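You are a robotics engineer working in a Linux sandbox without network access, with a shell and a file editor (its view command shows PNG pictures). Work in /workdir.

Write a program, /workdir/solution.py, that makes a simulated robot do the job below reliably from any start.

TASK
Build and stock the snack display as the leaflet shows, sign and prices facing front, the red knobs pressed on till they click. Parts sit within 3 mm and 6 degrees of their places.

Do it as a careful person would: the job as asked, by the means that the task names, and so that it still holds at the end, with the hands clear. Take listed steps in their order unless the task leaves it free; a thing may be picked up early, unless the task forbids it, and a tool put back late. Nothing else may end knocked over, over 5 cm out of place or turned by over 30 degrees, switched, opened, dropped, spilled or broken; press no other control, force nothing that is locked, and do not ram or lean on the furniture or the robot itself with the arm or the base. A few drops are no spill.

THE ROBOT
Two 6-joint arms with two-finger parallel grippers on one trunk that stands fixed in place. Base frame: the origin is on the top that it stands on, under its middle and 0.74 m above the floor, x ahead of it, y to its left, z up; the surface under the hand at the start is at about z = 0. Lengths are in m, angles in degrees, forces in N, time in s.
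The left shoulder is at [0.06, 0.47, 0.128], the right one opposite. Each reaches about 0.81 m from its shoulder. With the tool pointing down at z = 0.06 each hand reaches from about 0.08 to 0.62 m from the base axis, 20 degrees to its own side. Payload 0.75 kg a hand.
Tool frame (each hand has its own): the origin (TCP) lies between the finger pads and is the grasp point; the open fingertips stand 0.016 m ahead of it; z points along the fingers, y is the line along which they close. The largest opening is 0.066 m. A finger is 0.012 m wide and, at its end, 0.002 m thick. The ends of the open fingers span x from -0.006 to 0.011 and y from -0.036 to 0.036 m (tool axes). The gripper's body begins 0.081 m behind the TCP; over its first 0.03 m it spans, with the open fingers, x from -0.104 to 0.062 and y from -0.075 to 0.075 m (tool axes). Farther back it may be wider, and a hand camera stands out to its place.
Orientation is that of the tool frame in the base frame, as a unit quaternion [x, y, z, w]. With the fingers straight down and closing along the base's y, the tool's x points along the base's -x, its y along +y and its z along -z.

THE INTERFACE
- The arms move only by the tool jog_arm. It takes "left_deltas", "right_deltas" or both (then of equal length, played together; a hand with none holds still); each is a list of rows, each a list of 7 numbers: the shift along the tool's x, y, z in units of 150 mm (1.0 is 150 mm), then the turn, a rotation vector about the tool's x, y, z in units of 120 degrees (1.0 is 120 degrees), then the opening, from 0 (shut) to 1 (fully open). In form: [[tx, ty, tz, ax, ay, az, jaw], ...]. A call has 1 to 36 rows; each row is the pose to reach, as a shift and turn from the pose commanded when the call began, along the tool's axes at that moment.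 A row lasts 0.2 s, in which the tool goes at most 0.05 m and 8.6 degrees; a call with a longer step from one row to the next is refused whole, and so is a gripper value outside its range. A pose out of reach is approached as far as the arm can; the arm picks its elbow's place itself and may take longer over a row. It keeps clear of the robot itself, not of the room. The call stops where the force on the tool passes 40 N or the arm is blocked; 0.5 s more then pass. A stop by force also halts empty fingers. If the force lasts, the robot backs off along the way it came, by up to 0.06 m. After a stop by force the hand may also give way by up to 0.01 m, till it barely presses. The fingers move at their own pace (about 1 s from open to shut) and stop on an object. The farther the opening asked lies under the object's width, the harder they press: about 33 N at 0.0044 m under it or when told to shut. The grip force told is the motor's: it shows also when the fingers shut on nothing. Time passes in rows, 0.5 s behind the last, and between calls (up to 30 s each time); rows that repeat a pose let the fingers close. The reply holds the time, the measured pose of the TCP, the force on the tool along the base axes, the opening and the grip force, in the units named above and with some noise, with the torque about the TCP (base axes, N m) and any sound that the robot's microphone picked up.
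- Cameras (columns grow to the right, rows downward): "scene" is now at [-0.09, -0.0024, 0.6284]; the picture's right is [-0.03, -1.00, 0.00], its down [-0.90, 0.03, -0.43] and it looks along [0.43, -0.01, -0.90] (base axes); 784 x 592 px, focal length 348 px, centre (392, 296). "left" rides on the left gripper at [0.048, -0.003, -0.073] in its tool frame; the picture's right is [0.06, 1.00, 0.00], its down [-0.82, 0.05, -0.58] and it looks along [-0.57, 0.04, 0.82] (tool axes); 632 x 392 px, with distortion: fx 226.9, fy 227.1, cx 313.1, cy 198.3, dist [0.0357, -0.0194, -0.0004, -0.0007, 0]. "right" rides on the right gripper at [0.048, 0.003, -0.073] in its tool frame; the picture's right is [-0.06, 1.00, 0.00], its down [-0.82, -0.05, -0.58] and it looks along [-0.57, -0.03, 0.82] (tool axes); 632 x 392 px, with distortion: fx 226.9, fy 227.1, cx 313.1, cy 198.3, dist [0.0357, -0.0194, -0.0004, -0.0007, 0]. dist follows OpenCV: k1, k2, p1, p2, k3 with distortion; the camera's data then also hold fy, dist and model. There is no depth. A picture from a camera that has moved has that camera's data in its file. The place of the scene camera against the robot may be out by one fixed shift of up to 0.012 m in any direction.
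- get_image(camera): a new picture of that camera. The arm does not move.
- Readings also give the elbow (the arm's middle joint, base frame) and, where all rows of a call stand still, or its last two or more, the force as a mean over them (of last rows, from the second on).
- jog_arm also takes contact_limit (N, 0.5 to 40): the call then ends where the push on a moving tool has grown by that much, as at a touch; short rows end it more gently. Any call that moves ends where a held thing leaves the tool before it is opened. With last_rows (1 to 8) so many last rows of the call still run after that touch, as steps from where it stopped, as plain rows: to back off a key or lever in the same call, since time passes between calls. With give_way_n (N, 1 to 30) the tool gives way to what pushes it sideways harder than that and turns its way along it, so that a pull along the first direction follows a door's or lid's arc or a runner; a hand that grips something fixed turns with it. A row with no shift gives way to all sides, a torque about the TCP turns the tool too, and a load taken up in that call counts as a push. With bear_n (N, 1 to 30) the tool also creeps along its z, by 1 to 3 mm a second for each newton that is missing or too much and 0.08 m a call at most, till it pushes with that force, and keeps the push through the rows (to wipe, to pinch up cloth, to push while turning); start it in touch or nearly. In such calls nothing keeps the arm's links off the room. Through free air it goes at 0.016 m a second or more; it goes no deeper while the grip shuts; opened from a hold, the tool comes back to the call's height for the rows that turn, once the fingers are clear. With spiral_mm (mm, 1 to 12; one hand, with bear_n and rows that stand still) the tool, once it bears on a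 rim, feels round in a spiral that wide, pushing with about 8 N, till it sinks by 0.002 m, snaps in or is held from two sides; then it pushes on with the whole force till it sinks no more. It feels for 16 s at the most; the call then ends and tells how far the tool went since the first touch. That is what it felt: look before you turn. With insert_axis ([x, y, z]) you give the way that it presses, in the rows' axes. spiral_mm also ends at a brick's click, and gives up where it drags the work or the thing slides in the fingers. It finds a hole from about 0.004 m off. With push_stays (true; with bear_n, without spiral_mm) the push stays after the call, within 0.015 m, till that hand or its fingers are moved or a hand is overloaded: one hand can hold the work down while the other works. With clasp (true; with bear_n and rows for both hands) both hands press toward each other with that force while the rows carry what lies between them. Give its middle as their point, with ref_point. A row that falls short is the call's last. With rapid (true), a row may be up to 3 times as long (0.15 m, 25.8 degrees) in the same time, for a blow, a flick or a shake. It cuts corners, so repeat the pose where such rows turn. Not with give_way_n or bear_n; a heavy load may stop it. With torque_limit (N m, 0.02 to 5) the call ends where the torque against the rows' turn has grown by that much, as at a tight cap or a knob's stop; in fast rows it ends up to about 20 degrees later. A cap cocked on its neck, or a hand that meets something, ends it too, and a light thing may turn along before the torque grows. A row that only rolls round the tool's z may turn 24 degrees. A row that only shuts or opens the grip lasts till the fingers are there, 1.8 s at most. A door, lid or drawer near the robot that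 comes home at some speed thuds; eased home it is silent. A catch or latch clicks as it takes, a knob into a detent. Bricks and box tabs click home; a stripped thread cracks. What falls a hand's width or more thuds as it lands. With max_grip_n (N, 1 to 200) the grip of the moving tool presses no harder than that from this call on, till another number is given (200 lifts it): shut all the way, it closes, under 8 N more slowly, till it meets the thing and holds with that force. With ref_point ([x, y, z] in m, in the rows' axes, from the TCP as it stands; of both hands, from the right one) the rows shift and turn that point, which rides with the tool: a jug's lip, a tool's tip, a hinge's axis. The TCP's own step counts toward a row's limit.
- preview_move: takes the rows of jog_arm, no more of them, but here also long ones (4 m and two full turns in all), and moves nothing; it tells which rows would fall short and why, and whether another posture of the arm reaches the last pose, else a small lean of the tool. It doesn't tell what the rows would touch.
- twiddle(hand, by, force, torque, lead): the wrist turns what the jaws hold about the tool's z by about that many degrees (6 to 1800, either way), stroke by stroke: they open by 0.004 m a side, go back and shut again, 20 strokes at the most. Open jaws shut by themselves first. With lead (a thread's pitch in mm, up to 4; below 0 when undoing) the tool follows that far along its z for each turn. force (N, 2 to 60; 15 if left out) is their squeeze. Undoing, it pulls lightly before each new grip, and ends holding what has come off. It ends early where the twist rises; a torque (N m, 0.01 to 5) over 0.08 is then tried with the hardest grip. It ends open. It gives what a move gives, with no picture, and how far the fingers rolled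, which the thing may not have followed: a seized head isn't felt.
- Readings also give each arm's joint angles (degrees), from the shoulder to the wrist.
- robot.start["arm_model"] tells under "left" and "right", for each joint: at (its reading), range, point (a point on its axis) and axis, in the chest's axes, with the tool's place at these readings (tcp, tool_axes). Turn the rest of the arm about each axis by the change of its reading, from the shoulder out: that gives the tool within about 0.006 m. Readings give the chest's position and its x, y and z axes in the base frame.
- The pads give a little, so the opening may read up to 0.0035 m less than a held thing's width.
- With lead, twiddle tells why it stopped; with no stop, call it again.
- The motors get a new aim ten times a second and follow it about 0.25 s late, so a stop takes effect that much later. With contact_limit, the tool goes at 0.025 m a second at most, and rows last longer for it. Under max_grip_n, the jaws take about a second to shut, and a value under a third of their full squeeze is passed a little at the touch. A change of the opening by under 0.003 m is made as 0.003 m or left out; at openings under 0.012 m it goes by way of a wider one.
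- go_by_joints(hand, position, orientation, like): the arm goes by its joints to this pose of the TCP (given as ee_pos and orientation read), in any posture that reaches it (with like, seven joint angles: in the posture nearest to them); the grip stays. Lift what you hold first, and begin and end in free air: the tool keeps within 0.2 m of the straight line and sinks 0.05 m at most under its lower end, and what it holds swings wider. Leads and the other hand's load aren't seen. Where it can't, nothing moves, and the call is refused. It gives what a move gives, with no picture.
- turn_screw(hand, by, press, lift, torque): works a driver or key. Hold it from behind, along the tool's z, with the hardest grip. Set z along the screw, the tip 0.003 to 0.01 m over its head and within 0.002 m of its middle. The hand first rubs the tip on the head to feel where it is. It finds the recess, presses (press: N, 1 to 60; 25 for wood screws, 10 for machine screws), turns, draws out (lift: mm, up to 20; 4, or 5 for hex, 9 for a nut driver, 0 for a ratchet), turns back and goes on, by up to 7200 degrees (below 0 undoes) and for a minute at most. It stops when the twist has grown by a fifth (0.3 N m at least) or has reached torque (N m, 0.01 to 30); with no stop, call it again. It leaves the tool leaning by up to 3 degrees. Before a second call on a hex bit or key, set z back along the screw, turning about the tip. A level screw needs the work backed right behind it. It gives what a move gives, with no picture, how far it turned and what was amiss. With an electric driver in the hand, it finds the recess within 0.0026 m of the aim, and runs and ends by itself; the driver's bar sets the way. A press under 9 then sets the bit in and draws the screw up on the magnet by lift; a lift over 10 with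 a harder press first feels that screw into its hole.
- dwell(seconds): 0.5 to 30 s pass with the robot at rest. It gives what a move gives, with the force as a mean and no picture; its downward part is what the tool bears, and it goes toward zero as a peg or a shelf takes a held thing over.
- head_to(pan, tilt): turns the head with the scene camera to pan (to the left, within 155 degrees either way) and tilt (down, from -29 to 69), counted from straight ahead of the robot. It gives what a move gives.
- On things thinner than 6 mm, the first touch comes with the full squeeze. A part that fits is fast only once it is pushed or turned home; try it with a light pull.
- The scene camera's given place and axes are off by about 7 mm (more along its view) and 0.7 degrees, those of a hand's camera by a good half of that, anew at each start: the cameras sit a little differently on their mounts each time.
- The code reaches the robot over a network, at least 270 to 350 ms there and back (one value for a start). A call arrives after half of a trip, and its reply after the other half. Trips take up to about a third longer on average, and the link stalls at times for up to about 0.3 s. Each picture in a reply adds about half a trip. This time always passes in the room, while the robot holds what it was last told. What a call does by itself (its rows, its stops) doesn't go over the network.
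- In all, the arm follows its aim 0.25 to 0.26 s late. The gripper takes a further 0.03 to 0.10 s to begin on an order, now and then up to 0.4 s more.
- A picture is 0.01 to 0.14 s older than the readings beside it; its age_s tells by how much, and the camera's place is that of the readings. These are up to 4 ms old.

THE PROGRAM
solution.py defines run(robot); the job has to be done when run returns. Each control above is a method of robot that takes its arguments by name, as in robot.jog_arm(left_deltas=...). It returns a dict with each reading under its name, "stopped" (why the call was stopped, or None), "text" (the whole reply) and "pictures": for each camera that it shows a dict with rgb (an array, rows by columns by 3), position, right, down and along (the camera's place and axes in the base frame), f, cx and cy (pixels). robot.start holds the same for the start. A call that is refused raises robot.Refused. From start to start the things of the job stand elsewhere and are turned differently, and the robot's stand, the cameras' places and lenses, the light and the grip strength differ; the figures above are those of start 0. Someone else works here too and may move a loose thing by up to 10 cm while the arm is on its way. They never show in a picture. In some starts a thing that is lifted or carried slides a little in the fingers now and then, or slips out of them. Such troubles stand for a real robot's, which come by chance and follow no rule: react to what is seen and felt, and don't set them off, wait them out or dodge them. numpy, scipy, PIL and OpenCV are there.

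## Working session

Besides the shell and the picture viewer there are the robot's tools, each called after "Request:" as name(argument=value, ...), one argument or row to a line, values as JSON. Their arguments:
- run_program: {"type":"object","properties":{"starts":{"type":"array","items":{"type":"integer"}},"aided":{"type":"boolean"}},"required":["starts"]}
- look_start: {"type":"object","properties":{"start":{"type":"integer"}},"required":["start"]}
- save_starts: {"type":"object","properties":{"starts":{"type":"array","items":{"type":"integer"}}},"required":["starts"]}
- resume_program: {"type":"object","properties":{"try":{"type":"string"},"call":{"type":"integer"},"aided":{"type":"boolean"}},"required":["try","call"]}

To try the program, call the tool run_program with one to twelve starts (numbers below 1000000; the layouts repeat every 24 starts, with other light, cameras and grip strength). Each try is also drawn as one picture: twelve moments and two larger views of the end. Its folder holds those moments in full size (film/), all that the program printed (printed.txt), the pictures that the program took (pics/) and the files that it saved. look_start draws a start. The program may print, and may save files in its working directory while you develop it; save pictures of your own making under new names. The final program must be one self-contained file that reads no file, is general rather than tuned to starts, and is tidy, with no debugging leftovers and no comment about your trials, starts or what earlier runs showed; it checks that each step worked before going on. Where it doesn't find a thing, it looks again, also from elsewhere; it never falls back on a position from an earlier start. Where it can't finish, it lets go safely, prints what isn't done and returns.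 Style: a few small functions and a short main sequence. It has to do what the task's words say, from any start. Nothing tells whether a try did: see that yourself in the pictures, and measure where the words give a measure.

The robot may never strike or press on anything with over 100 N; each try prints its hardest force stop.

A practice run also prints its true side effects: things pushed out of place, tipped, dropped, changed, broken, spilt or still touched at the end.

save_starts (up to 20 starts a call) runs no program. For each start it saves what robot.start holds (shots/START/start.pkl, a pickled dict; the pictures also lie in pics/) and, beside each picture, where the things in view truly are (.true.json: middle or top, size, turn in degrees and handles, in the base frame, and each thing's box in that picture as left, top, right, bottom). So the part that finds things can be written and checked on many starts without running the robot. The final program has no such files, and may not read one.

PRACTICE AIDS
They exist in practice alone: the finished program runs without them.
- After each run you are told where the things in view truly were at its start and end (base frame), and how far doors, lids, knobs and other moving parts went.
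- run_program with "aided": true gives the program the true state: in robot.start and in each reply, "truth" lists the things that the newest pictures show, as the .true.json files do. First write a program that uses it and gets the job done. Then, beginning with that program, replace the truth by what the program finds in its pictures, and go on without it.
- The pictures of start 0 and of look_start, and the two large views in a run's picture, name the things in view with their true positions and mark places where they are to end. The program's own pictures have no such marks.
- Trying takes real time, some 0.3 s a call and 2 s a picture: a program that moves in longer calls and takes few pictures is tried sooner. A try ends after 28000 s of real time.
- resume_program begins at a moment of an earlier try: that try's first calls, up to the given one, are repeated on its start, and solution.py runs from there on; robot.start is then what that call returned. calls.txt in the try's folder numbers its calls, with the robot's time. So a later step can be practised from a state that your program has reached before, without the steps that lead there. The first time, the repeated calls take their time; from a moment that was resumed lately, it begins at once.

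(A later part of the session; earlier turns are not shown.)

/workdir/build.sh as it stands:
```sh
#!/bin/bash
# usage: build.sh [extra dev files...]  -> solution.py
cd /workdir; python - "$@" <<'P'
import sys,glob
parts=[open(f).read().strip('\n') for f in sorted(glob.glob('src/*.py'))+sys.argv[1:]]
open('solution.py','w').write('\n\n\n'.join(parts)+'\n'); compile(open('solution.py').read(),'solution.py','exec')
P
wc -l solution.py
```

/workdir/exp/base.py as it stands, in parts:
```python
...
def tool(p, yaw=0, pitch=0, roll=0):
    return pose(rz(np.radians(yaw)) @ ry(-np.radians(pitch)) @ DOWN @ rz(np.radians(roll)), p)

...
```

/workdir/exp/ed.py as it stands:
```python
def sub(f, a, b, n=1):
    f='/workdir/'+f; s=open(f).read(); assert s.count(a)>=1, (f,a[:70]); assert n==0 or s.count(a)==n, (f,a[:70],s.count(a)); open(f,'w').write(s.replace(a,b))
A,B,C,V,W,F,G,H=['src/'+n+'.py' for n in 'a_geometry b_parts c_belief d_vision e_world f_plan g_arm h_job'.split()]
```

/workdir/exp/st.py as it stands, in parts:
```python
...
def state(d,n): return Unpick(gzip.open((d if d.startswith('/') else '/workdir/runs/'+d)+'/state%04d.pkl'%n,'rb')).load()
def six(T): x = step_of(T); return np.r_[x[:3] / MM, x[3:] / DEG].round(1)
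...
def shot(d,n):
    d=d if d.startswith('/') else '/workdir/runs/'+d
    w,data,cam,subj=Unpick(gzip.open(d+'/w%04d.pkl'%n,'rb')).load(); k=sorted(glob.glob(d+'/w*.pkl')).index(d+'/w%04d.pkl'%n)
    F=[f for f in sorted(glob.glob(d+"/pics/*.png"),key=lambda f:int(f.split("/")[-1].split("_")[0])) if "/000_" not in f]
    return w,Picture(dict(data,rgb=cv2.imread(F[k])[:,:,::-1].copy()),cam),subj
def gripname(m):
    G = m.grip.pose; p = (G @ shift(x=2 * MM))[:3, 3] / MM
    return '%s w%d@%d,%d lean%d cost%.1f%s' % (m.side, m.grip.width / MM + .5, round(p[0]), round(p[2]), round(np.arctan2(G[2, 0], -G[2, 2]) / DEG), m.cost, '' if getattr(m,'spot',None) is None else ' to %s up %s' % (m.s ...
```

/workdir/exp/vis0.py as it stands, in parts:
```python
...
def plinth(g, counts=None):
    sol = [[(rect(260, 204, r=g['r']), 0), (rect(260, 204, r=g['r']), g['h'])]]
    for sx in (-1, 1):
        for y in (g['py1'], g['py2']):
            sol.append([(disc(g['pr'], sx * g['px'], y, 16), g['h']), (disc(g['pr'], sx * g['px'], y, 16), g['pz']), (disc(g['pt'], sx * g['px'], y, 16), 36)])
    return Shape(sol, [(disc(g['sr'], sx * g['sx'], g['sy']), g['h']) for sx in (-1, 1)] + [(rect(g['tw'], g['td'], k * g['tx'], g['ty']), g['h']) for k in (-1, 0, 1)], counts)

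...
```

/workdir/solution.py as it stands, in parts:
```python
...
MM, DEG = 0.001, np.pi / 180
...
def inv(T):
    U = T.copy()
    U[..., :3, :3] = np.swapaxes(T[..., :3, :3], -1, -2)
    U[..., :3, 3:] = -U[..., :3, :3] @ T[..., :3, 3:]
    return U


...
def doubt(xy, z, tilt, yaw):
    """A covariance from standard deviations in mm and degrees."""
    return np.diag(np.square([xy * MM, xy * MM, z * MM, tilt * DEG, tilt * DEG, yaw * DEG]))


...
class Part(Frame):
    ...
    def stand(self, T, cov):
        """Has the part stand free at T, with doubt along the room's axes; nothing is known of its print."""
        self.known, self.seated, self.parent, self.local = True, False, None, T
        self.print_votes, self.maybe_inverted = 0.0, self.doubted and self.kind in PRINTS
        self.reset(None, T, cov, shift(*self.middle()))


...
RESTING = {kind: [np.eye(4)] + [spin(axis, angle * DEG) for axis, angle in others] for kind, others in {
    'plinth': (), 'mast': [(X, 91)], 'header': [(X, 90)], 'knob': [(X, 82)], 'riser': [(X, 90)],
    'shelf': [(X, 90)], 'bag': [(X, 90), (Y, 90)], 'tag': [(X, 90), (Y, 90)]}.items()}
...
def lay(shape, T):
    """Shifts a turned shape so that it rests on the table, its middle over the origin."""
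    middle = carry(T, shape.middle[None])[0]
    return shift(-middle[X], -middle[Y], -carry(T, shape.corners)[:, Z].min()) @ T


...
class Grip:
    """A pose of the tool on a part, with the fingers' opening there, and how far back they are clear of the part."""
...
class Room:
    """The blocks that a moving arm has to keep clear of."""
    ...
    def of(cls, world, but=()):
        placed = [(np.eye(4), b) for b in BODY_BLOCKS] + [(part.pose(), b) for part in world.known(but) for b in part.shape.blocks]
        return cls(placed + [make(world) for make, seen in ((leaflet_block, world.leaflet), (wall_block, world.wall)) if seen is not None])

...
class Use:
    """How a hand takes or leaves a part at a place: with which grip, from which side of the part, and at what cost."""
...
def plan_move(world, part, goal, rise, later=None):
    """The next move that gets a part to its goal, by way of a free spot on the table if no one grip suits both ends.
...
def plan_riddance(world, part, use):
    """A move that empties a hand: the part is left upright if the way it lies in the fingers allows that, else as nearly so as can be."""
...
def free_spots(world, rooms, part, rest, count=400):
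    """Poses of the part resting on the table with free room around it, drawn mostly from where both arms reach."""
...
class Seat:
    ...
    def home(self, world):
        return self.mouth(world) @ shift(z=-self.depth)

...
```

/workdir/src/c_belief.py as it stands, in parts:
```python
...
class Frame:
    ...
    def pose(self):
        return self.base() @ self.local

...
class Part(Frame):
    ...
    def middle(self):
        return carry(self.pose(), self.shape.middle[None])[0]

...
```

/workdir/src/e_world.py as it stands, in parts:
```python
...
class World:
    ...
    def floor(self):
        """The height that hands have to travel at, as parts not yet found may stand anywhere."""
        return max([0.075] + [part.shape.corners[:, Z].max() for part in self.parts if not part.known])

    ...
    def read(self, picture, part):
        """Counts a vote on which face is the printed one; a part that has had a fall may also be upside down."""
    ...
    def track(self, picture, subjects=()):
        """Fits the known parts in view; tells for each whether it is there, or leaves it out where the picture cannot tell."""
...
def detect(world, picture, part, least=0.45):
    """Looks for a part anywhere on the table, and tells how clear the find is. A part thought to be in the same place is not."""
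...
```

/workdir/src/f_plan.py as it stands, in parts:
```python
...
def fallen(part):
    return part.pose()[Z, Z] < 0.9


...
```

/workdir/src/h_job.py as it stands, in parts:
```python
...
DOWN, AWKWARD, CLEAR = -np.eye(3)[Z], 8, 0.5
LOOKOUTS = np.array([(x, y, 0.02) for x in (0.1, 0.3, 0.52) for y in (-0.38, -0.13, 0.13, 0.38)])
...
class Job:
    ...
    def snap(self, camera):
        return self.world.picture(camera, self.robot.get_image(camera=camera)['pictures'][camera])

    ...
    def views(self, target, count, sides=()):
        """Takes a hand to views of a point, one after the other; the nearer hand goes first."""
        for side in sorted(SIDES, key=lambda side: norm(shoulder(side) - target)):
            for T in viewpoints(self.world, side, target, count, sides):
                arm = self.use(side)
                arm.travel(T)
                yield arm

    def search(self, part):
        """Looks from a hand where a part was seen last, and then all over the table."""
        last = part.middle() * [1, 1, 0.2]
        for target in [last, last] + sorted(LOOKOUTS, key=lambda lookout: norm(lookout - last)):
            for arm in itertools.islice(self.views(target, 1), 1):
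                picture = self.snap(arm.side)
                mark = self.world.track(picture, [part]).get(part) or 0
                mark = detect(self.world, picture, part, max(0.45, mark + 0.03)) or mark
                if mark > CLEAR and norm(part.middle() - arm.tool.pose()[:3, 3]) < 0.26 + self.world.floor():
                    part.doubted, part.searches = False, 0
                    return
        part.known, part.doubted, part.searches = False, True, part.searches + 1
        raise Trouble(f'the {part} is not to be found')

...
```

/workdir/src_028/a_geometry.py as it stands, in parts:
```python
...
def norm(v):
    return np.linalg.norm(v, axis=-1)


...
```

```bash
cd /workdir && export OMP_NUM_THREADS=1 && python - <<'EOF'
exec(open('/workdir/exp/ed.py').read())
sub(H, '''    def search(self, part):
        """Looks from a hand where a part was seen last, and then all over the table."""
        last = part.middle() * [1, 1, 0.2]
        for target in [last, last] + sorted(LOOKOUTS, key=lambda lookout: norm(lookout - last)):
            for arm in itertools.islice(self.views(target, 1), 1):
                picture = self.snap(arm.side)
                mark = self.world.track(picture, [part]).get(part) or 0
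                mark = detect(self.world, picture, part, max(0.45, mark + 0.03)) or mark
                if mark > CLEAR and norm(part.middle() - arm.tool.pose()[:3, 3]) < 0.26 + self.world.floor():
                    part.doubted, part.searches = False, 0
                    return
''', '''    def spy(self, part, target, count):
        """Looks for a part from some views of a point, and tells whether the last of them shows it clearly and from near."""
        clear = False
        for arm in itertools.islice(self.views(target, count), count):
            picture = self.snap(arm.side)
            mark = self.world.track(picture, [part]).get(part) or 0
            mark = detect(self.world, picture, part, max(0.45, mark + 0.03)) or mark
            clear = mark > CLEAR and norm(part.middle() - arm.tool.pose()[:3, 3]) < 0.26 + self.world.floor()
        return clear

    def search(self, part):
        """Looks from a hand where a part was seen last, and then all over the table; a fallen part is looked at from more sides."""
        last = part.middle() * [1, 1, 0.2]
        for target in [last, last] + sorted(LOOKOUTS, key=lambda lookout: norm(lookout - last)):
            if self.spy(part, target, 1) and (not fallen(part) or self.spy(part, part.middle(), 3)):
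                part.doubted, part.searches = False, 0
                return
''')
EOF
./build.sh dev/log.py && cat exp/mock.py | head -150; cat dev/log.py
```

```text
2401 solution.py
"""python exp/mock.py LAYOUT [seed]: runs solution.py on a crude kinematic stand-in"""
import sys,pickle,os,time
exec(compile(open(os.environ.get('SOL','/workdir/solution.py')).read(),'solution.py','exec'))
np.set_printoptions(suppress=True,linewidth=200,precision=2)
RGB={'black':(70,70,72),'yellow':(225,185,20),'white':(235,235,230),'pink':(215,75,120),'green':(50,150,50),'blue':(35,85,175),'red':(190,25,22),'tan':(205,170,100)}
EV={k:[int(x) for x in os.environ.get(k.upper(),'').split()] for k in ('drop','move')}
class Mock:
    grabs=0
    class Refused(Exception): pass
    def __init__(s,n,seed=0):
        s.rng=r=np.random.default_rng(seed+n); L=pickle.load(open('/workdir/exp/layouts.pkl','rb'))[n]; st=pickle.load(open(f'/workdir/shots/{n}/start.pkl','rb'))
        s.T=[T.copy() for T in L['poses']]; s.leaf=L['leaf']; s.data=st['pictures']; s.t=0; s.calls=s.pics=0; s.warn=set(); s.shapes=[SHAPES[k] for k,_ in KIT]
        s.q={h:joints_in(st,h) for h in SIDES}; s.cmd={h:forward(h,s.q[h]) for h in SIDES}; s.w=dict.fromkeys(SIDES,0.066); s.held=dict.fromkeys(SIDES)
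        s.off={h:r.normal(0,1.1*DEG,6) for h in SIDES}; s.h=np.array([0.15,.9,0.5,0.3,0.33,0.15])*DEG*r.uniform(.85,1.15,6)
        s.nom={h:inv(s.cmd[h])@pose_of_picture(s.data[h]) for h in SIDES}; s.scene=pose_of_picture(s.data['scene'])
        s.err={c:motion(r.normal(0,[.002]*3+[.003]*3)*(2 if c=='scene' else 1)) for c in s.data}
        s.start=dict(s.reply(),pictures={c:s.render(c) for c in s.data})
    def true(s,h): return forward(h,s.q[h]+s.off[h])
    def reply(s,stopped=None):
        r=dict(stopped=stopped,text='',time=round(s.t,1))
        for h in SIDES:
            T=forward(h,s.q[h]); r.update({h+'_ee_pos':T[:3,3].round(4).tolist(),h+'_orientation':Rotation.from_matrix(T[:3,:3]).as_quat().round(3).tolist(),h+'_width':s.w[h],h+'_contact_force':[0,0,0],h+'_finger_force':0})
        return r
    def render(s,c):
        d=dict(s.data[c]); d.pop('dist',0); C0=s.scene if c=='scene' else forward(c,s.q[c])@s.nom[c]; C=(s.scene if c=='scene' else s.true(c)@s.nom[c])@s.err[c]; M=inv(C)
        d.update(position=C0[:3,3],right=C0[:3,0],down=C0[:3,1],along=C0[:3,2]); H,W=d['rgb'].shape[:2]; im=np.zeros((2*H,2*W,3),'u1')+np.array([178,130,85],'u1')
        def poly(P,col):
            P=carry(M,P); Q=[]
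            for a,b in zip(P,np.roll(P,-1,0)):
                if a[2]>.01: Q.append(a)
                if (a[2]>.01)!=(b[2]>.01): Q.append(a+(b-a)*(.01-a[2])/(b[2]-a[2]))
            if len(Q)>2: Q=np.array(Q); cv2.fillConvexPoly(im,(((d['f']*Q[:,:2]/Q[:,2:]+[d['cx'],d['cy']])*2+.5).clip(-9000,9000)*16).astype('i4'),[float(x) for x in col],8,4)
        a,b=s.leaf; n=np.cross([0,0,1],unit(b-a))*.13+[0,0,.27]; poly(np.array([a,b,b+n,a+n]),(230,230,228))
        items=[(k,T,S,RGB[KIT[k][1]]) for k,(T,S) in enumerate(zip(s.T,s.shapes))]; faces=[]
        if c!='scene': items.append((-1,s.true(c),fingers(s.w[c]),(30,30,32)))
        for k,T,S,col in items:
            eye=(inv(T)@C)[:3,3]; kind=KIT[k][0] if k>=0 else ''
            for j,(P,V) in enumerate(zip(S.planes,S.hulls)):
                dist=9 if kind=='plinth' and j==0 else 1+norm(carry(T,V.mean(0)[None])[0]-C[:3,3])-.3*T[2,3]+.1*(kind=='shelf')-(k<0)-1.5*(kind=='bag' and any(v and v[0]==k for v in s.held.values()))
                for p in P[P[:,:3]@eye>P[:,3]]:
                    v=V[abs(V@p[:3]-p[3])<3e-6]
                    if len(v)<3: continue
                    u=v-v.mean(0); v=v[np.argsort(np.arctan2(np.cross(u[0],u)@p[:3],u@u[0]))]
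                    faces.append((dist,carry(T,v),np.array(RGB['tan'] if kind=='plinth' and j else col)*(.78+.22*(T[:3,:3]@p[:3])@[-.4,.3,.86])))
                if j==0:
                    rims={'plinth':[(disc(12.5,x,78),22) for x in (-98,98)]+[(rect(37,15,x,-82),22) for x in (-66,0,66)],'shelf':[(disc(4.4,x),24) for x in (-108,108)]+[(rect(53,27,x),24) for x in (-66,0,66)]}.get(kind,[])
                    faces+=[(dist-1e-6,carry(T,np.c_[r,np.full(len(r),z)]*MM),np.array(col)*.55) for r,z in rims if eye[2]>z*MM]
                if (kind,j) in (('tag',0),('header',2)) and eye[1]<-.007:
                    x,y,z=(12,-7,(16,29)) if kind=='tag' else (50,-3,(36,47)); faces.append((dist-1e-6,carry(T,np.array([[-x,y,z[0]],[x,y,z[0]],[x,y,z[1]],[-x,y,z[1]]])*MM),(240,240,240) if kind=='tag' else (200,30,30)))
        for _,P,col in sorted(faces,key=lambda f:-f[0]): poly(P,col)
        d['rgb']=np.clip(cv2.GaussianBlur(cv2.resize(im,(W,H),interpolation=cv2.INTER_AREA),(0,0),.7)+s.rng.normal(0,2,(H,W,3)),0,255).astype('u1'); return d
    def get_image(s,camera): s.t+=.5; s.pics+=1; return dict(pictures={camera:s.render(camera)})
    def head_to(s,pan,tilt):
        s.scene=shift(-.08,0,.64)@spin(Z,pan*DEG)@pose(Rotation.from_matrix([[0,0,1],[-1,0,0],[0,-1,0]]),(0,0,0))@spin(X,-tilt*DEG); return s.reply()
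    def preview_move(s,**k): return dict(text='every row is in reach',stopped=None)
    def dwell(s,seconds): return s.reply()
    def free(s,k,R,r):
        room=Room([(np.eye(4),b) for b in BODY_BLOCKS]+[(T,b) for j,(T,S) in enumerate(zip(s.T,s.shapes)) if j!=k and T[2,3]<.005+.02*(k>0) for b in S.blocks])
        while True:
            T=shift(*s.T[k][:2,3]+s.rng.normal(0,r,2))@R
            if room.gaps(carry(T,s.shapes[k].outline)).min()>.01: return T
    def check(s,h):
        k=s.held[h] and s.held[h][0]; m,r=arm_balls(h,s.q[h]+s.off[h],s.w[h])
        for j,(T,S) in enumerate(zip(s.T,s.shapes)):
            if j!=k and norm(T[:3,3]-m[0])<.45:
                g=Room([(T,b) for b in S.blocks]).gaps(m)-r
                if g.min()<-.003 and not (KIT[j][0] in('shelf','bag') and g[PALM].min()>0 and norm((inv(T)@s.true(h))[1:2,3])<.016) and (j,k) not in s.warn: s.warn.add((j,k)); print('   MOCK:',s.calls+s.pics,'arm',h,'ball',g.argmin(),'hits',KIT[j],round(g.min()*1e3,1))
    def jog_arm(s,left_deltas=None,right_deltas=None,**o):
        h='left' if left_deltas else 'right'; rows=np.array(left_deltas or right_deltas); s.calls+=1; s.t+=.9+.2*len(rows)
        P=s.cmd[h]@motion(rows[:,:6]*([.15]*3+[120*DEG]*3)); D=step_of(inv(np.array([s.cmd[h],*P[:-1]]))@P)
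        if len(rows)>36 or norm(D[:,:3]).max()>.05 or norm(D[:,3:]).max()>8.6*DEG or not 0<=rows[:,6].min()<=rows[:,6].max()<=1: raise s.Refused('rows')
        z=None
        if s.held[h]:
            k=s.held[h][0]; kind=KIT[k][0]; U=s.T[k]; r=(inv(s.T[0])@U)[:3,3]/MM
            z=0 if abs(r[0])>130 or abs(r[1])>102 else dict(mast=10,header=151,knob=208,riser=22,shelf=22 if r[1]<0 else 62,bag=30 if r[1]<0 else 70,tag=10)[kind]
        if 'bear_n' in o and kind=='knob': s.T[k]=shift(z=z*MM-U[2,3])@U; s.held[h]=(k,inv(s.true(h))@s.T[k],s.held[h][2]); return dict(s.reply(),heard='snap')
        if 'bear_n' in o:
            s.q[h]=inverse(h,shift(z=z*MM-U[2,3])@forward(h,s.q[h])); s.cmd[h]=forward(h,s.q[h]); s.T[k]=s.true(h)@s.held[h][1]; return s.reply()
        if abs(rows[:,:6]).max()>1e-9: P=P@motion(s.rng.normal(0,[.0003]*3+[.002]*3))
        for T,row in zip(P,rows):
            a=inverse(h,T)
            if not np.isfinite(a).all() or a[0]>76.3*DEG+s.h[0]: s.cmd[h]=forward(h,s.q[h]); return dict(s.reply(),**{h+' hand out of reach':1})
            s.cmd[h]=T; s.q[h]=np.clip(s.q[h],a-s.h,a+s.h); w=row[6]*.066; E=s.true(h)
            if s.held[h]:
                k,G,wd=s.held[h]; s.T[k]=E@G
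                if w>wd:
                    s.held[h]=None; U=s.T[k]
                    if abs(U[2,3]-z*MM)<.008: s.T[k]=shift(*U[:2,3],z*MM)@spin(Z,np.arctan2(U[1,0],U[0,0]))
                elif s.grabs in EV['drop'] and s.T[k][2,3]>.06:
                    EV['drop'].remove(s.grabs); s.held[h]=None; R=RESTING[KIT[k][0]]; s.T[k]=s.free(k,spin(Z,s.rng.uniform(0,6.3))@lay(s.shapes[k],R[s.rng.integers(len(R))]),.06); s.w[h]=0; print('   MOCK: dropped',KIT[k],s.T[k][:3,3],s.T[k][2,:3]); return s.reply('the held thing left the tool')
            elif w<s.w[h]-.002:
                for k,U in enumerate(s.T):
                    if k and norm(U[:3,3]-E[:3,3])<.25:
                        for G,wd in [(g.pose,g.width) for g in GRIPS[KIT[k][0]]]:
                            d=step_of(inv(U@ALIKE[KIT[k][0]]@G)@E); ok=(norm(d[:,:3])<.006)&(norm(d[:,3:])<9*DEG)
                            if ok.any() and w<wd<s.w[h]+.001: s.held[h]=(k,inv(E)@U,wd)
                s.grabs+=bool(s.held[h])
            for k in list(EV['move']):
                if k>=0 and norm(s.T[k][:3,3]-E[:3,3])<.2 and s.t>100 and not s.held[h] or k<0 and s.grabs==-k and s.held[h]:
                    EV['move'].remove(k); k=max(k,0); R=s.T[k].copy(); R[:2,3]=0; N=s.free(k,R,.05)@inv(s.T[k]); print('   MOCK: moved',KIT[k],N[:3,3])
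                    for j in [j for j in range(len(s.T)) if j==k or (k==0 and s.T[j][2,3]>.005 and not any(v and v[0]==j for v in s.held.values()))]: s.T[j]=N@s.T[j]
            s.w[h]=s.held[h][2]-.001 if s.held[h] else w; s.check(h)
            if 'contact_limit' in o and z is not None and s.T[k][2,3]<z*MM: s.cmd[h]=forward(h,s.q[h]); return s.reply('contact')
        return s.reply()
if __name__=='__main__':
    m=Mock(int(sys.argv[1]),int(sys.argv[2]) if len(sys.argv)>2 else 0); D=os.environ.get('D','/tmp/mock'); os.system(f'rm -rf {D}; mkdir -p {D}'); os.chdir(D); t0=time.time(); run(m)
    print('MOCK sim %.0f s, %d calls, %d pictures, cpu %.0f s'%(m.t,m.calls,m.pics,time.time()-t0))
    print(*[f'{KIT[k][0]}{((inv(m.T[0])@T)[:3,3]*1000).round(1).tolist()}' for k,T in enumerate(m.T) if k and norm((inv(m.T[0])@T)[:2,3])<.14])
# ---- development only
import gzip, os, pickle, sys, time, traceback, functools
np.set_printoptions(suppress=True, linewidth=200, precision=2)
DEV = dict(calls=0, t=0.0, shots=0, job=None)


class Pick(pickle.Pickler):
    def persistent_id(self, o):
        if isinstance(o, type) and globals().get(o.__name__) is o and o.__module__ == Job.__module__: return ('cls', o.__name__)
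        if o is DEV.get('robot'): return ('robot', 0)
        if isinstance(o, Shape): return next((('shape', k) for k, s in SHAPES.items() if s is o), None)
        if isinstance(o, Fit): return ('none', 0)


class Unpick(pickle.Unpickler):
    def load(self):
        Part.missed, Part.maybe_inverted, World.wall = 0, False, None
        return super().load()

    def persistent_load(self, p):
        return {'cls': lambda: globals()[p[1]], 'robot': lambda: DEV.get('robot'), 'shape': lambda: SHAPES[p[1]], 'none': lambda: None}[p[0]]()


class Counted:
    def __init__(self, robot): self.__dict__.update(robot=robot, start=robot.start, Refused=robot.Refused)

    def __getattr__(self, name):
        def call(**k):
            r = getattr(self.robot, name)(**k); DEV['calls'] += 1; DEV['t'] = r.get('time', DEV['t'])
            if name == 'get_image': DEV['raw'] = r['pictures'][k['camera']]
            if name not in ('get_image', 'preview_move'):
                with open('replies.txt', 'a') as f: f.write('#%d %s %s %s\n' % (DEV['calls'], name, {a: (len(b) if 'deltas' in a else b) for a, b in k.items()}, {a: b for a, b in r.items() if a not in ('text', 'pictures', 'truth')}))
                extra = {a: b for a, b in r.items() if b and a not in ('text', 'pictures', 'truth', 'time') and not a.startswith(('left_', 'right_', 'chest', 'head', 'left joints', 'right joints'))}
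                if extra: say('   reply', str(extra)[:150])
            return r
        return call


def say(*a):
    with open('log.txt', 'a') as f: print('%4d %6.1f' % (DEV['calls'], DEV['t']), *a, file=f)


def six(T): x = step_of(T); return np.r_[x[:3] / MM, x[3:] / DEG].round(1)


def gripname(m):
    G = m.grip.pose; p = (G @ shift(x=2 * MM))[:3, 3] / MM
    return '%s w%d@%d,%d lean%d cost%.1f%s' % (m.side, m.grip.width / MM + .5, round(p[0]), round(p[2]), round(np.arctan2(G[2, 0], -G[2, 2]) / DEG), m.cost, '' if m.spot is None else ' to %s%s' % (m.spot[:2, 3], '' if m.spot[2, 2] > .99 else ' up %s' % m.spot[2, :3].round(1)))


def wrap(cls, name, before=None, after=None):
    if not hasattr(cls, name): return
    f = getattr(cls, name)

    @functools.wraps(f)
    def g(*a, **k):
        if before: before(*a, **k)
        try: r = f(*a, **k)
        except Trouble as t:
            if not getattr(t, 'said', 0): t.said = 1; say('TROUBLE in', name, ':', t)
            raise
        if after: after(r, *a, **k)
        return r
    setattr(cls, name, g)


def tracked(verdicts, w, p, subjects=()):
    DEV['shots'] += 1; k = 2 if p.camera.parent else 1
    im = cv2.resize(np.clip(p.rgb[:, :, ::-1], 0, 255).astype('u1'), None, fx=k, fy=k, interpolation=cv2.INTER_CUBIC)
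    for a in w.known():
        for u in Outline(p, a.shape, inv(p.camera.pose()) @ a.pose(), w.screens(p, a)).pixels:
            cv2.circle(im, tuple(np.round((u + .5) * k - .5).astype(int)), 0, {False: (0, 0, 255), None: (255, 0, 255)}.get(verdicts.get(a), (255, 255, 0) if a.colour != 'white' else (255, 0, 0)), -1)
    cv2.imwrite('o%04d.jpg' % DEV['calls'], im)
    fits = DEV.pop('fits', {})
    say('   look', *['%s:%s' % (str(a).replace(' ', '_'), 'unseen' if a not in verdicts else '%s(e%.2f p%.2f s%.0f n%d d%.1f/%.1f)' % (('ok' if verdicts[a] else 'NO') + 'W' * fits[a].wide, fits[a].edges, fits[a].paint, fits[a].surprise, fits[a].count, norm(fits[a].step[:3]) / MM, norm(fits[a].step[3:]) / DEG)) for a in w.parts if (a in subjects and p.camera.parent) or (verdicts.get(a) is False and (a.parent or not p.camera.parent))])


def before_track(w, p, subjects=()):
    if os.path.exists('/workdir/dev/KEEP'):
        with gzip.open('w%04d.pkl' % DEV['calls'], 'wb', 1) as f: Pick(f).dump((w, {k: v for k, v in DEV.get('raw', {}).items() if k != 'rgb'}, p.camera, list(subjects)))


def keep_state(job, seat):
    say('=====', seat.name)
    with gzip.open('state%04d.pkl' % DEV['calls'], 'wb', 1) as f: Pick(f).dump(job)


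wrap(World, 'track', before_track, tracked)
wrap(World, 'fit', None, lambda r, w, p, a: (setattr(r, 'wide', DEV.get('nth', 0)), 'nth' in DEV and DEV.update(nth=DEV['nth'] + 1), DEV.setdefault('fits', {}).__setitem__(a, r)))
wrap(World, 'thorough_fit', lambda *a: DEV.update(nth=0), lambda r, w, p, a: (DEV.pop('nth'), DEV['fits'].__setitem__(a, r)))
wrap(World, 'read', lambda w, p, a: DEV.update(v0=(a.print_votes, a.pose()[2, 2], a.maybe_inverted)), lambda r, w, p, a: (a.print_votes != DEV['v0'][0]) and say('   vote', a, round(a.print_votes - DEV['v0'][0], 2), 'INVERTED' * int(abs(a.pose()[2, 2] - DEV['v0'][1]) > .5), 'unsure' * int(a.maybe_inverted)))
wrap(Job, 'verify', lambda j, s, *a: a or say('RECHECK', s.name, s.part.missed))
wrap(Job, 'install', keep_state)
def things(j): say('   missing:', *[str(p) for p in j.world.parts if not p.known], '| loose:', *['%s%s' % (str(p).replace(' ', '_'), (p.middle() / MM).round().astype(int).tolist()) for p in j.world.loose()])
def probed(i, *h): say('   probed', six(motion(i.where())).tolist(), 'F', i.arm.reply[i.arm.side + '_contact_force'], *h)
def fwrap(name, after):
    f = globals()[name]
    def g(*a, **k):
        r = f(*a, **k); after(r, *a, **k); return r
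    globals()[name] = g
wrap(Job, 'begin', None, lambda r, j: (things(j), [say('   faults', s, (a.tool.offsets(a.tool.q) / DEG).round(1)) for s, a in j.arms.items()]))
wrap(Job, 'recover', lambda j: say('recover'))
wrap(Job, 'leans', None, lambda r, j, p: r and say('   LEANS', six(inv(j.sign.home(j.world)) @ j.sign.part.pose())))
wrap(Job, 'search', lambda j, p: say('search', p))
wrap(Job, 'glance', lambda j: say('glance'))
fwrap('detect', lambda r, w, p, a, *_: DEV['calls'] > 7 and say('   detect', a, round(r, 2), (a.middle() / MM).round(), 'up', a.pose()[2, :3].round(1)))
fwrap('sits', lambda r, p, home: say('   sits', six(inv(home) @ p.pose()), r))
wrap(Job, 'pick', lambda j, a, p, m: say('pick', p, (p.middle() / MM).round(), gripname(m)), lambda r, j, a, p, m: say('   in hand', six(m.grip.pose @ p.local)))
wrap(Job, 'prepare', lambda j: (keep_state(j, Seat('prepare', '', [], 0)), say('   leaflet', j.world.leaflet and (on_table(j.world.cameras['scene'].view, j.world.leaflet[0])[:, :2].ravel().round(3).tolist(), round(j.world.leaflet[1] / DEG)), 'wall', j.world.wall is not None and wall_block(j.world)[0][0, 3].round(3))))
wrap(Insertion, 'come_over', None, lambda r, i: probed(i, 'came over'))
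wrap(Job, 'set_down', lambda *a: say('set down'))
wrap(Job, 'leave', lambda j, a, p, s: say('leave; in hand', six(a.grip.pose @ inv(a.tool.pose()) @ p.pose())))
wrap(Insertion, 'run', lambda i: (DEV.update(ins=i), say('insert', six(i.way[1]))))
wrap(Insertion, 'line_up', None, lambda r, i, *_: probed(i, 'lined up', r))
wrap(Insertion, 'roll_in', lambda i: DEV.update(roll=[]), lambda r, i: (say('   roll', *DEV.pop('roll')), probed(i, 'rolled', r)))
wrap(Arm, 'step', None, lambda r, a, *_, **k: 'roll' in DEV and DEV['roll'].append(str(six(motion(DEV['ins'].where()))[:3].tolist()).replace(' ', '')))
wrap(Insertion, 'sink', None, lambda r, i: probed(i, 'sunk', r))
wrap(Arm, 'press', None, lambda r, a, f, *_: probed(DEV['ins'], 'pressed', f))
wrap(Arm, 'fingers', lambda a, *_, **k: DEV.update(T0=a.tool.pose()), lambda r, a, w, *_, **k: say('   grip %.1f -> %.1f' % (w / MM, r / MM), a.reply[a.side + '_finger_force'], 'tool moved', ((a.tool.pose() - DEV['T0'])[:3, 3] / MM).round(1)))
wrap(Arm, 'approach', lambda *a, **k: DEV.update(c0=DEV['calls']), lambda r, a, T, *w, **k: say('   approached', six(inv(T) @ a.tool.pose()), 'in', DEV['calls'] - DEV['c0']))
for n in ('travel', 'must_follow'): wrap(Arm, n)
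final_run = run


def run(robot):
    DEV['robot'] = robot = Counted(robot); t0 = time.process_time()
    for f in ('log.txt', 'replies.txt'): open(f, 'w')
    try:
        resume = open('/workdir/dev/RESUME').read().split() if os.path.exists('/workdir/dev/RESUME') else None
        if resume:
            DEV['calls'] = int(resume[1]); job = Unpick(gzip.open('/workdir/runs/%s/state%04d.pkl' % (resume[0], DEV['calls']), 'rb')).load()
            job.sign = job.seats[2]; job.sign.depth = 67 * MM; [setattr(c, 'gains', getattr(c, 'gains', [])) for c in job.world.cameras.values()]; job.world.wall = getattr(job.world, 'wall', None); job.build(); job.finish()
        else: final_run(robot)
    except Trouble as t: print('TROUBLE', t)
    except Exception: say(traceback.format_exc()); print(traceback.format_exc()[-300:])
    say('end; cpu %.0f' % (time.process_time() - t0))


def keep_follow(arm, path, *a, **k): DEV['f0'] = (arm.tool.q.copy(), arm.aim.copy(), np.array(path).reshape(-1, 6)[-4:].copy())
def kept_follow(r, arm, path, *a, **k):
    with open('follows.pkl', 'ab') as f: pickle.dump((DEV['calls'], arm.side, str(arm.load), a, k, *DEV['f0'], arm.tool.q.copy(), arm.aim.copy(), r), f)
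wrap(Arm, 'follow', keep_follow, kept_follow)
```

```bash
cd /workdir && cat src/g_arm.py src/c_belief.py; cat exp/st.py; cat exp/lying.py
```

```text
# ---------------------------------------------------------------- moving an arm

GENTLE = 6


class Arm:
    """Drives one arm by its joint readings. Each joint trails its aim by some slack, so the aims lead by as much."""

    SLACK = np.array([0.15, 0.9, 0.5, 0.3, 0.33, 0.15]) * DEG

    def __init__(self, robot, world, side):
        self.robot, self.world, self.side, self.tool = robot, world, side, world.tools[side]
        self.aim, self.jaw, self.reply = self.tool.q.copy(), 1.0, robot.start
        self.load, self.grip, self.least, self.clicked, self.barred = None, None, 0.0, False, []

    def jog(self, aims, **options):
        """Plays the aims as rows; returns why the arm stopped short, if it did."""
        while len(aims):
            steps = step_of(inv(forward(self.side, self.aim)) @ forward(self.side, aims[:36]))
            count = np.argmax(np.r_[norm(steps[:, 3:]) > 160 * DEG, True])
            rows = np.c_[steps[:, :3] / 0.15, steps[:, 3:] / (120 * DEG), np.full(len(steps), self.jaw)][:count]
            self.reply = reply = self.robot.jog_arm(**{f'{self.side}_deltas': rows.tolist()}, **options)
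            self.tool.move_to(joints_in(reply, self.side))
            self.world.widths[self.side] = reply[f'{self.side}_width']
            self.clicked |= 'snap' in str(reply.get('heard'))
            reason = reply['stopped'] or next((key for key in reply if 'out of reach' in key), None)
            self.aim, aims = self.tool.q.copy() if reason else aims[count - 1], aims[count:]
            self.feel_load()
            if reason:
                return reason
        return None

    def rows_through(self, aims, pace):
        """Spreads the way through the aims over rows that are short enough."""
        rows = []
        for a, b in zip([self.aim] + aims, aims):
            shares = np.linspace(0, 1, 40)
            T = forward(self.side, a + np.outer(shares, b - a))
            steps = step_of(inv(T[:-1]) @ T[1:])
            walked = np.r_[0, np.cumsum(np.maximum(norm(steps[:, :3]) / 0.046, norm(steps[:, 3:]) / (8 * DEG)) + 1e-9)] / pace
            rows += list(a + np.outer(np.interp(np.linspace(0, walked[-1], 2 + int(walked[-1]))[1:], walked, shares), b - a))
        return np.array(rows)

    def follow(self, path, pace=1.0, ease=True, free=True, **options):
        """Takes the joints through the readings in path, and leaves them at ease or ready to go on the same way."""
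        path = np.vstack([self.tool.q, *path])
        if np.any(path[1:, 2] < CRANK + 3 * DEG):
            raise Trouble(f'the {self.side} arm cannot reach that far')
        ways = (np.diff(path, axis=0) / (0.08 * DEG)).clip(-1, 1)
        aims = path + np.vstack([ways[:1], ways]) * self.SLACK
        aims[:, 0] = aims[:, 0].clip(None, JOINT_HIGH[0] + 1.1 * DEG)
        aims = list(aims)
        reason = self.jog(self.rows_through(aims + [aims[-1], path[-1]] * ease, pace), **options)
        if free and not reason:
            self.aim = self.aim + 0.85 * abs(ways[-1]) * (self.tool.q - path[-1])
        return reason

    def must_follow(self, path, pace=1.0, ease=True):
        reason = self.follow(path, pace, ease)
        if reason:
            self.barred.append(self.tool.q)
            raise Trouble(f'the {self.side} arm was {reason}')

    def line(self, T, step=12 * MM, start=None):
        """The readings along the straight line to a true pose of the tool."""
        here = self.tool.pose() if start is None else start
        way = step_of(inv(here) @ T)
        count = 1 + int(max(norm(way[:3]) / step, norm(way[3:]) / (4 * DEG)))
        return [self.tool.reading_for(here @ motion(way * k / count)) for k in range(1, count + 1)]

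    def approach(self, T, way, within, ease=True):
        """Comes in to a pose along a way, and does so anew while it misses sideways; every move scatters a little."""
        for tries in range(4):
            start = shift(*-way * (1 if tries == 0 else 8 * MM / norm(way))) @ T
            self.must_follow(self.line(start) + self.line(T, start=start), ease=ease)
            miss = self.tool.pose()[:3, 3] - T[:3, 3]
            if norm(np.cross(miss, unit(way))) < within * (1 + 0.2 * tries) and abs(miss @ unit(way)) < 2 * MM:
                return

    def step(self, T, free):
        """One short move that leaves the joints ready to go on the same way."""
        return self.follow([self.tool.reading_for(T)], 0.5, ease=False, free=free)

    def press(self, force, rows=6):
        """Bears straight down for a moment."""
        axis = -forward(self.side, self.aim)[:3, :3].T @ forward(self.side, self.tool.q)[:3, :3] @ self.tool.pose()[Z, :3]
        start, aim = self.tool.q, self.aim
        self.jog(np.array([aim] * rows), bear_n=force, insert_axis=axis.tolist())
        self.aim = aim + self.tool.q - start

    def route(self):
        return Route(self.world, self.side, self.world.widths[self.side], self.load, self.barred, self.world.floor())

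    def travel(self, T):
        """Backs out of where it is, and goes round everything till it stands clear on the way in to a pose."""
        route, goal = self.route(), self.tool.reading_for(T)
        if excess(goal) > 4 * DEG:
            raise Trouble(f'the {self.side} arm cannot reach that far')
        out, back = (route.way_out(q + self.tool.offsets(q)) for q in (self.tool.q, goal))
        self.must_follow([q - self.tool.offsets(q) for q in out[1:] + route.between(out[-1], back[-1])])

    def spread(self, width):
        """Sets the opening of the empty fingers, once they are well clear of everything."""
        before = self.world.widths[self.side]
        if out := self.route().way_out(self.tool.q + self.tool.offsets(self.tool.q))[1:]:
            self.must_follow([q - self.tool.offsets(q) for q in out])
        if self.fingers(width) > width + 5 * MM:
            self.fingers(before)
            raise Trouble(f'the {self.side} fingers have caught on something')

    def park(self):
        T = shift(0.25, 0.45 * SIDES[self.side], 0.28) @ spin(Y, np.pi)
        if abs(inverse(self.side, T) - self.tool.q).max() > 10 * DEG:
            self.travel(T)

    def rise(self):
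        """Lifts the hand over the tallest part, before anything is known of the table."""
        q = self.tool.q.copy()
        while forward(self.side, q)[Z, 3] < 0.28:
            q[1] -= DEG
        self.must_follow([q])

    def fingers(self, width, rise=0.0, **options):
        """Moves the fingers, and returns their opening; a hand that has pressed has to rise meanwhile, or it springs down."""
        self.jaw = width / OPENING
        self.jog(inverse(self.side, shift(z=np.r_[0.5, 1, 1, 1, 1] * rise) @ forward(self.side, self.aim)) if rise else np.array([self.aim] * 2), **options)
        return self.world.widths[self.side]

    def take(self, part, move):
        """Shuts the fingers on a part, which rides on the hand from now on; the pads centre and square it."""
        self.grip = grip = move.grip
        width = self.fingers(0, max_grip_n=GENTLE if part.kind == 'bag' else 200)
        if not max(0.85 * grip.width - 2.5 * MM, 0.3 * MM) < width < grip.width + 3 * MM:
            part.doubted = True
            raise Trouble(f'the fingers shut on {width / MM:.0f} mm, which is not the {part}')
        if part.kind == 'bag':
            share = round(width / grip.width, 2)
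            part.shape = bag(share, 1.02) if grip.width > 40 * MM else bag(1.0, np.clip(share, 0.88, 0.94))
        part.turn(move.pick_turn)
        part.attach(self.tool)
        part.loosen(np.diag(np.square([0.5 * MM, 4 * MM, 0.5 * MM, 3 * DEG, 1 * DEG, 4 * DEG])), self.tool.pose())
        A = adjoint(grip.pose)
        part.pin(self.tool, inv(grip.pose), A @ np.diag(np.square([9 * MM, 0.5 * MM, 9 * MM, 0.7 * DEG, 9 * DEG, 0.7 * DEG])) @ A.T)
        self.load, self.least, self.clicked = part, 0.5 * width, False

    def present_use(self):
        """The grip as the load lies in the fingers now."""
        return Use(self.side, Grip(self.load.kind, inv(self.load.local), self.grip.width, 0), np.eye(4), 0)

    def feel_load(self):
        if self.load and self.world.widths[self.side] < self.least:
            part = self.unload()
            part.known, part.doubted = False, True
            raise Trouble(f'the {part} has slipped out of the fingers')

    def unload(self):
        part, self.load = self.load, None
        if part:
            part.shape = SHAPES[part.kind]
            part.attach(None)
        return part

    def release(self, play, rise=0.0):
        self.unload()
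        self.fingers(opening_for(self.grip.width, play), rise, max_grip_n=200)
        self.aim = self.aim.clip(self.tool.q - 1.2 * self.SLACK, self.tool.q + 1.2 * self.SLACK)

    def settle(self):
        """After a mishap: makes sure of the load, or else opens the fingers."""
        if self.jaw == 0:
            with contextlib.suppress(Trouble):
                self.jog(np.array([self.aim] * 8))
            if not self.load:
                self.release(PICK_PLAY)

    def let_down(self):
        """The last resort: lowers the load till it stands on something, lets go, and draws back."""
        if self.load:
            drop = carry(self.load.pose(), self.load.shape.corners)[:, Z].min()
            self.follow(self.line(shift(z=-drop) @ self.tool.pose()), 0.5, ease=False, free=False, contact_limit=15)
            self.release(PICK_PLAY)
            self.back_off()

    def back_off(self, rise=0.0):
        lifted = shift(z=rise) @ self.tool.pose()
        self.must_follow(self.line(lifted) * bool(rise) + self.line(lifted @ shift(z=-self.grip.back), start=lifted))


def joints_in(reply, side):
    return inverse(side, pose(Rotation.from_quat(reply[f'{side}_orientation']), reply[f'{side}_ee_pos']))
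# ---------------------------------------------------------------- what is believed: one Kalman filter over all frames

class Filter:
    """The covariance of the errors of all frames, each of which owns six or more slots."""

    SIZE = 200

    def __init__(self):
        self.cov, self.frames, self.used = np.zeros((self.SIZE, self.SIZE)), [], 0

    def enrol(self, frame, count):
        self.frames.append(frame)
        self.used += count
        return slice(self.used - count, self.used)

    def update(self, rows, information, pull):
        """Takes in a measurement of rows @ errors, in information form."""
        spread = self.cov @ rows.T
        gain = spread @ np.linalg.inv(np.eye(len(rows)) + information @ rows @ spread)
        self.cov -= gain @ information @ spread.T
        self.cov = (self.cov + self.cov.T) / 2
        errors = gain @ pull
        for frame in self.frames:
            frame.correct(errors)

    def relation(self, frame, viewer):
        """The pose of frame as seen from viewer, how it depends on the errors, and its covariance."""
        T = frame.pose()
        rows = adjoint(inv(T)) @ (frame.sensitivity() - (viewer.sensitivity() if viewer else 0))
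        return inv(viewer.pose()) @ T if viewer else T, rows, rows @ self.cov @ rows.T


def doubt(xy, z, tilt, yaw):
    """A covariance from standard deviations in mm and degrees."""
    return np.diag(np.square([xy * MM, xy * MM, z * MM, tilt * DEG, tilt * DEG, yaw * DEG]))


class Frame:
    """An uncertain pose on a parent frame, or in the room."""

    def __init__(self, belief, parent, local, cov):
        self.belief, self.parent, self.local = belief, parent, local
        self.slots = belief.enrol(self, 6)
        self.loosen(cov)

    def base(self):
        return self.parent.pose() if self.parent else np.eye(4)

    def inherited(self):
        return self.parent.sensitivity() if self.parent else np.zeros((6, Filter.SIZE))

    def pose(self):
        return self.base() @ self.local

    def sensitivity(self):
        rows = self.inherited()
        rows[:, self.slots] += adjoint(self.pose())
        return rows

    def correct(self, errors):
        self.local = self.local @ motion(errors[self.slots])

    def loosen(self, cov, axes=None):
        """Adds doubt, given along the frame's own axes or along those of a pose in the room."""
        A = np.eye(6) if axes is None else adjoint(inv(self.pose()) @ axes)
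        self.belief.cov[self.slots, self.slots] += A @ cov @ A.T

    def fade(self, share):
        self.belief.cov[self.slots] *= share
        self.belief.cov[:, self.slots] *= share

    def reset(self, parent, local, cov, axes=None):
        self.parent, self.local = parent, local
        self.fade(0)
        self.loosen(cov, axes)

    def turn(self, T):
        """Names the frame's axes anew, as the part's symmetry allows."""
        change = np.eye(Filter.SIZE)
        change[self.slots, self.slots] = adjoint(inv(T))
        self.local, self.belief.cov = self.local @ T, change @ self.belief.cov @ change.T

    def attach(self, parent):
        """Lets the frame ride on another parent from now on."""
        local, rows, _ = self.belief.relation(self, parent)
        change = np.eye(Filter.SIZE)
        change[self.slots] = rows
        self.belief.cov = change @ self.belief.cov @ change.T
        self.parent, self.local = parent, local

    def pin(self, viewer, target, cov):
        """Takes in that the frame stands at the target pose on viewer, within cov."""
        T, rows, _ = self.belief.relation(self, viewer)
        information = np.linalg.inv(cov)
        self.belief.update(rows, information, information @ step_of(inv(T) @ target))


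class Tool(Frame):
    """The true pose of a hand: each joint is off by a constant and sags with its load; a small rest changes with posture."""

    REST = doubt(0.6, 0.6, 0.2, 0.2)

    def __init__(self, belief, side, q):
        self.side, self.q, self.faults = side, q, np.zeros(12)
        super().__init__(belief, None, np.eye(4), self.REST)
        self.fault_slots = slice(belief.used, belief.used + 12)
        belief.used += 12
        belief.cov[self.fault_slots, self.fault_slots] = np.diag(np.square(np.r_[1, 1, 1, 1.8, 1.8, 1.8, 0, 0.15, 0.2, 0.5, 0.5, 0] * DEG))

    def influence(self, q):
        frames, motions = links(self.side, q), joint_motions(self.side, q)
        weights = [(6, frames[2]), (6, frames[4]), (5, frames[5] @ shift(z=0.1))]
        load = sum(newtons * np.r_[0, 0, -1, np.cross(T[:3, 3], [0, 0, -1])] @ motions * (np.arange(6) < carriers)
                   for (newtons, T), carriers in zip(weights, (2, 3, 6)))
        return np.c_[np.eye(6), np.diag(load)]

    def offsets(self, q):
        return self.influence(q) @ self.faults

    def base(self):
        return forward(self.side, self.q + self.offsets(self.q))

    def inherited(self):
        rows = np.zeros((6, Filter.SIZE))
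        rows[:, self.fault_slots] = joint_motions(self.side, self.q) @ self.influence(self.q)
        return rows

    def correct(self, errors):
        super().correct(errors)
        self.faults = self.faults + errors[self.fault_slots]

    def move_to(self, q):
        share = np.exp(-norm(q - self.q) / (50 * DEG))
        self.q, self.local = q, motion(share * step_of(self.local))
        self.fade(share)
        self.loosen((1 - share ** 2) * self.REST)

    def reading_for(self, T):
        """The joint readings at which the hand truly stands at T."""
        q = inverse(self.side, T @ inv(self.local))
        return q - self.offsets(q - self.offsets(q))


class Part(Frame):
    def __init__(self, belief, kind, colour):
        super().__init__(belief, None, np.eye(4), np.zeros((6, 6)))
        self.kind, self.colour, self.shape = kind, colour, SHAPES[kind]
        self.known, self.doubted, self.seated, self.print_votes = False, False, False, 0.0
        self.tried, self.searches, self.missed, self.maybe_inverted = collections.Counter(), 0, 0, False

    def __str__(self):
        return f'{self.colour} {self.kind}' if self.colour in COLUMNS else self.kind

    def middle(self):
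        return carry(self.pose(), self.shape.middle[None])[0]

    def hulls(self):
        return [carry(self.pose(), hull) for hull in self.shape.hulls]

    def stand(self, T, cov):
        """Has the part stand free at T, with doubt along the room's axes; nothing is known of its print."""
        self.known, self.seated, self.parent, self.local = True, False, None, T
        self.print_votes, self.maybe_inverted = 0.0, self.doubted and self.kind in PRINTS
        self.reset(None, T, cov, shift(*self.middle()))


exec(open('/workdir/exp/lib.py').read())
exec(open('/workdir/dev/log.py').read().split('class Counted')[0])
def state(d,n): return Unpick(gzip.open((d if d.startswith('/') else '/workdir/runs/'+d)+'/state%04d.pkl'%n,'rb')).load()
def six(T): x = step_of(T); return np.r_[x[:3] / MM, x[3:] / DEG].round(1)
def why(w,part,place,rise=LIFT,play=PICK_PLAY,n=6):
    room=Room.of(w,[part]); out=[]
    for side in SIDES:
        for g in GRIPS[part.kind]:
            T=place@ALIKE[part.kind]@g.pose
            S=np.stack([T,T@shift(z=-g.back),shift(z=rise)@T],1); q=readings(w,side,S)
            over=np.nan_to_num(np.maximum(JOINT_LOW-q,q-JOINT_HIGH-AT_A_PINCH),nan=9).max(1)/DEG
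            for k in range(len(T)):
                if over[k].max()<25:
                    a,b=arm_gaps(room,side,inverse(side,S[k]),opening_for(g.width,play)); G=g.pose
                    out.append((max(over[k].max(),3-a.min()/MM,-b.min()/MM*2),side,round(g.width/MM),(G[[0,2],3]/MM).round(),round(np.arctan2(G[2,0],-G[2,2])/DEG),'over',over[k].round(),'palm',(a/MM).round(),'tips',(b/MM).round(1)))
    for o in sorted(out,key=lambda o:o[0])[:n]: print(*o[1:])
def shot(d,n):
    d=d if d.startswith('/') else '/workdir/runs/'+d
    w,data,cam,subj=Unpick(gzip.open(d+'/w%04d.pkl'%n,'rb')).load(); k=sorted(glob.glob(d+'/w*.pkl')).index(d+'/w%04d.pkl'%n)
    F=[f for f in sorted(glob.glob(d+"/pics/*.png"),key=lambda f:int(f.split("/")[-1].split("_")[0])) if "/000_" not in f]
    return w,Picture(dict(data,rgb=cv2.imread(F[k])[:,:,::-1].copy()),cam),subj
def gripname(m):
    G = m.grip.pose; p = (G @ shift(x=2 * MM))[:3, 3] / MM
    return '%s w%d@%d,%d lean%d cost%.1f%s' % (m.side, m.grip.width / MM + .5, round(p[0]), round(p[2]), round(np.arctan2(G[2, 0], -G[2, 2]) / DEG), m.cost, '' if getattr(m,'spot',None) is None else ' to %s up %s' % (m.spot[:3, 3].round(3), m.spot[2,:3].round(1)))
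"""can fallen parts be taken and stood up?"""
exec(open('/workdir/exp/st.py').read())
w,st=world_of(0); w.plinth.stand(shift(.5,-.3),1,1); rng=np.random.default_rng(0)
for kind in sys.argv[1:] or list(RESTING)[1:]:
    a=next(a for a in w.parts if a.kind==kind)
    for R in RESTING[kind][1:]:
        out=[]
        for k in range(10):
            a.stand(shift(rng.uniform(.15,.45),rng.uniform(-.1,.3))@spin(Z,k*36*DEG)@lay(a.shape,R),1,1)
            takes=sorted(ways_to_take(w,Room.of(w,[a]),a),key=lambda t:t.cost); takes=[t for t in takes if np.isfinite(t.cost)]
            try:
                m=plan_rest(w,a,takes[:14]); G=m.grip.pose; out.append('w%d/%d(%.0f)'%(m.grip.width/MM,np.arctan2(G[2,0],-G[2,2])/DEG,m.cost))
            except Trouble: out.append('-%d'%len(takes))
        print(kind,R[2,:3].round(1),*out,flush=True)
    a.known=False
```

```bash
cd /workdir && export OMP_NUM_THREADS=1 && cp solution.py /tmp/sol_a.py && (SOL=/tmp/sol_a.py D=/tmp/mock1 python -u exp/mock.py 5 > /tmp/mock1.out 2>&1 &) ; cat > exp/rid.py <<'EOF'
exec(open('/workdir/exp/st.py').read())
w,p,subj=shot('028_start63',165)
part=[a for a in w.parts if a.parent in w.tools.values()][0]; print(part, part.parent.side, six(part.local))
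side=part.parent.side
for rep in range(3):
    t0=time.time()
    use=Use(side, Grip(part.kind, inv(part.local), 18*MM, 0), np.eye(4), 0)
    m=plan_riddance(w,part,use); print(gripname(m), round(time.time()-t0,1))
EOF
python exp/rid.py; cat > exp/lying.py <<'EOF'
"""can fallen parts be taken and brought on?"""
exec(open('/workdir/exp/st.py').read())
job=state('028_start60',sorted(int(f[-8:-4]) for f in glob.glob('/workdir/runs/028_start60/state*.pkl'))[-1]); w=job.world; rng=np.random.default_rng(0)
print('plinth',w.plinth.middle())
for kind in sys.argv[1:] or list(RESTING)[1:]:
    seat=[s for s in job.seats if s.kind==kind][-1]; a=seat.part or next(filter(seat.takes,w.parts)); keep=(a.parent,a.local.copy(),a.seated)
    hidden=[s.part for s in job.seats[job.seats.index(seat)+1:] if s.part]
    for h in hidden: h.known=False
    for R in RESTING[kind][1:]:
        out=[]
        for k in range(6):
            spots=free_spots(w,[Room.of(w,[a])],a,lay(a.shape,R)); a.doubted=False
            a.stand(spots[rng.integers(len(spots))],doubt(1,1,1,1)); chain=''; t0=time.time()
            for _ in range(4):
                try: m=plan_move(w,a,seat.home(w),seat.depth+8*MM)
                except Trouble as t: chain+='X'; break
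                if m.spot is None: chain+='S'; break
                chain+='u' if m.spot[2,2]>.9 else 't'; a.stand(m.spot,doubt(1,1,1,1))
            out.append('%s(%.0fs)'%(chain,time.time()-t0))
        print(kind,R[2,:3].round(1),*out,flush=True)
    a.parent,a.local,a.seated=keep
    for h in hidden: h.known=True
EOF
timeout 550 python exp/lying.py
```

```text
knob left [  11.4    0.    14.7   -0.1 -157.1   -0.6]
left w18@3,17 lean-23 cost0.4 to [0.55 0.41 0.01] up [0. 0. 1.] 0.4
left w18@3,17 lean-23 cost0.4 to [0.53 0.33 0.01] up [0. 0. 1.] 0.5
left w18@3,17 lean-23 cost0.4 to [0.44 0.28 0.01] up [0. 0. 1.] 0.7
plinth [ 0.28 -0.04  0.02]
mast [ 0.  1. -0.] uS(4s) S(1s) S(1s) S(1s) tS(5s) S(1s)
header [0. 1. 0.] X(1s) X(1s) X(1s) X(1s) X(1s) X(1s)
knob [0.  1.  0.1] tS(2s) S(0s) S(0s) X(0s) tS(3s) S(0s)
riser [0. 1. 0.] tuS(4s) tuS(6s) S(0s) tuS(5s) S(0s) S(0s)
shelf [0. 1. 0.] uS(2s) uS(2s) S(1s) X(1s) uS(2s) uS(2s)
bag [0. 1. 0.] uS(2s) uS(2s) tuS(7s) X(2s) X(2s) S(1s)
bag [-1.  0.  0.] uS(3s) tuS(12s) uS(3s) uS(2s) tuS(7s) tuS(6s)
tag [0. 1. 0.] uuS(3s) X(1s) X(1s) X(1s) X(1s) tuuS(7s)
tag [-1.  0.  0.] uS(2s) tuS(5s) uS(2s) uS(2s) uS(2s) uS(2s)
```

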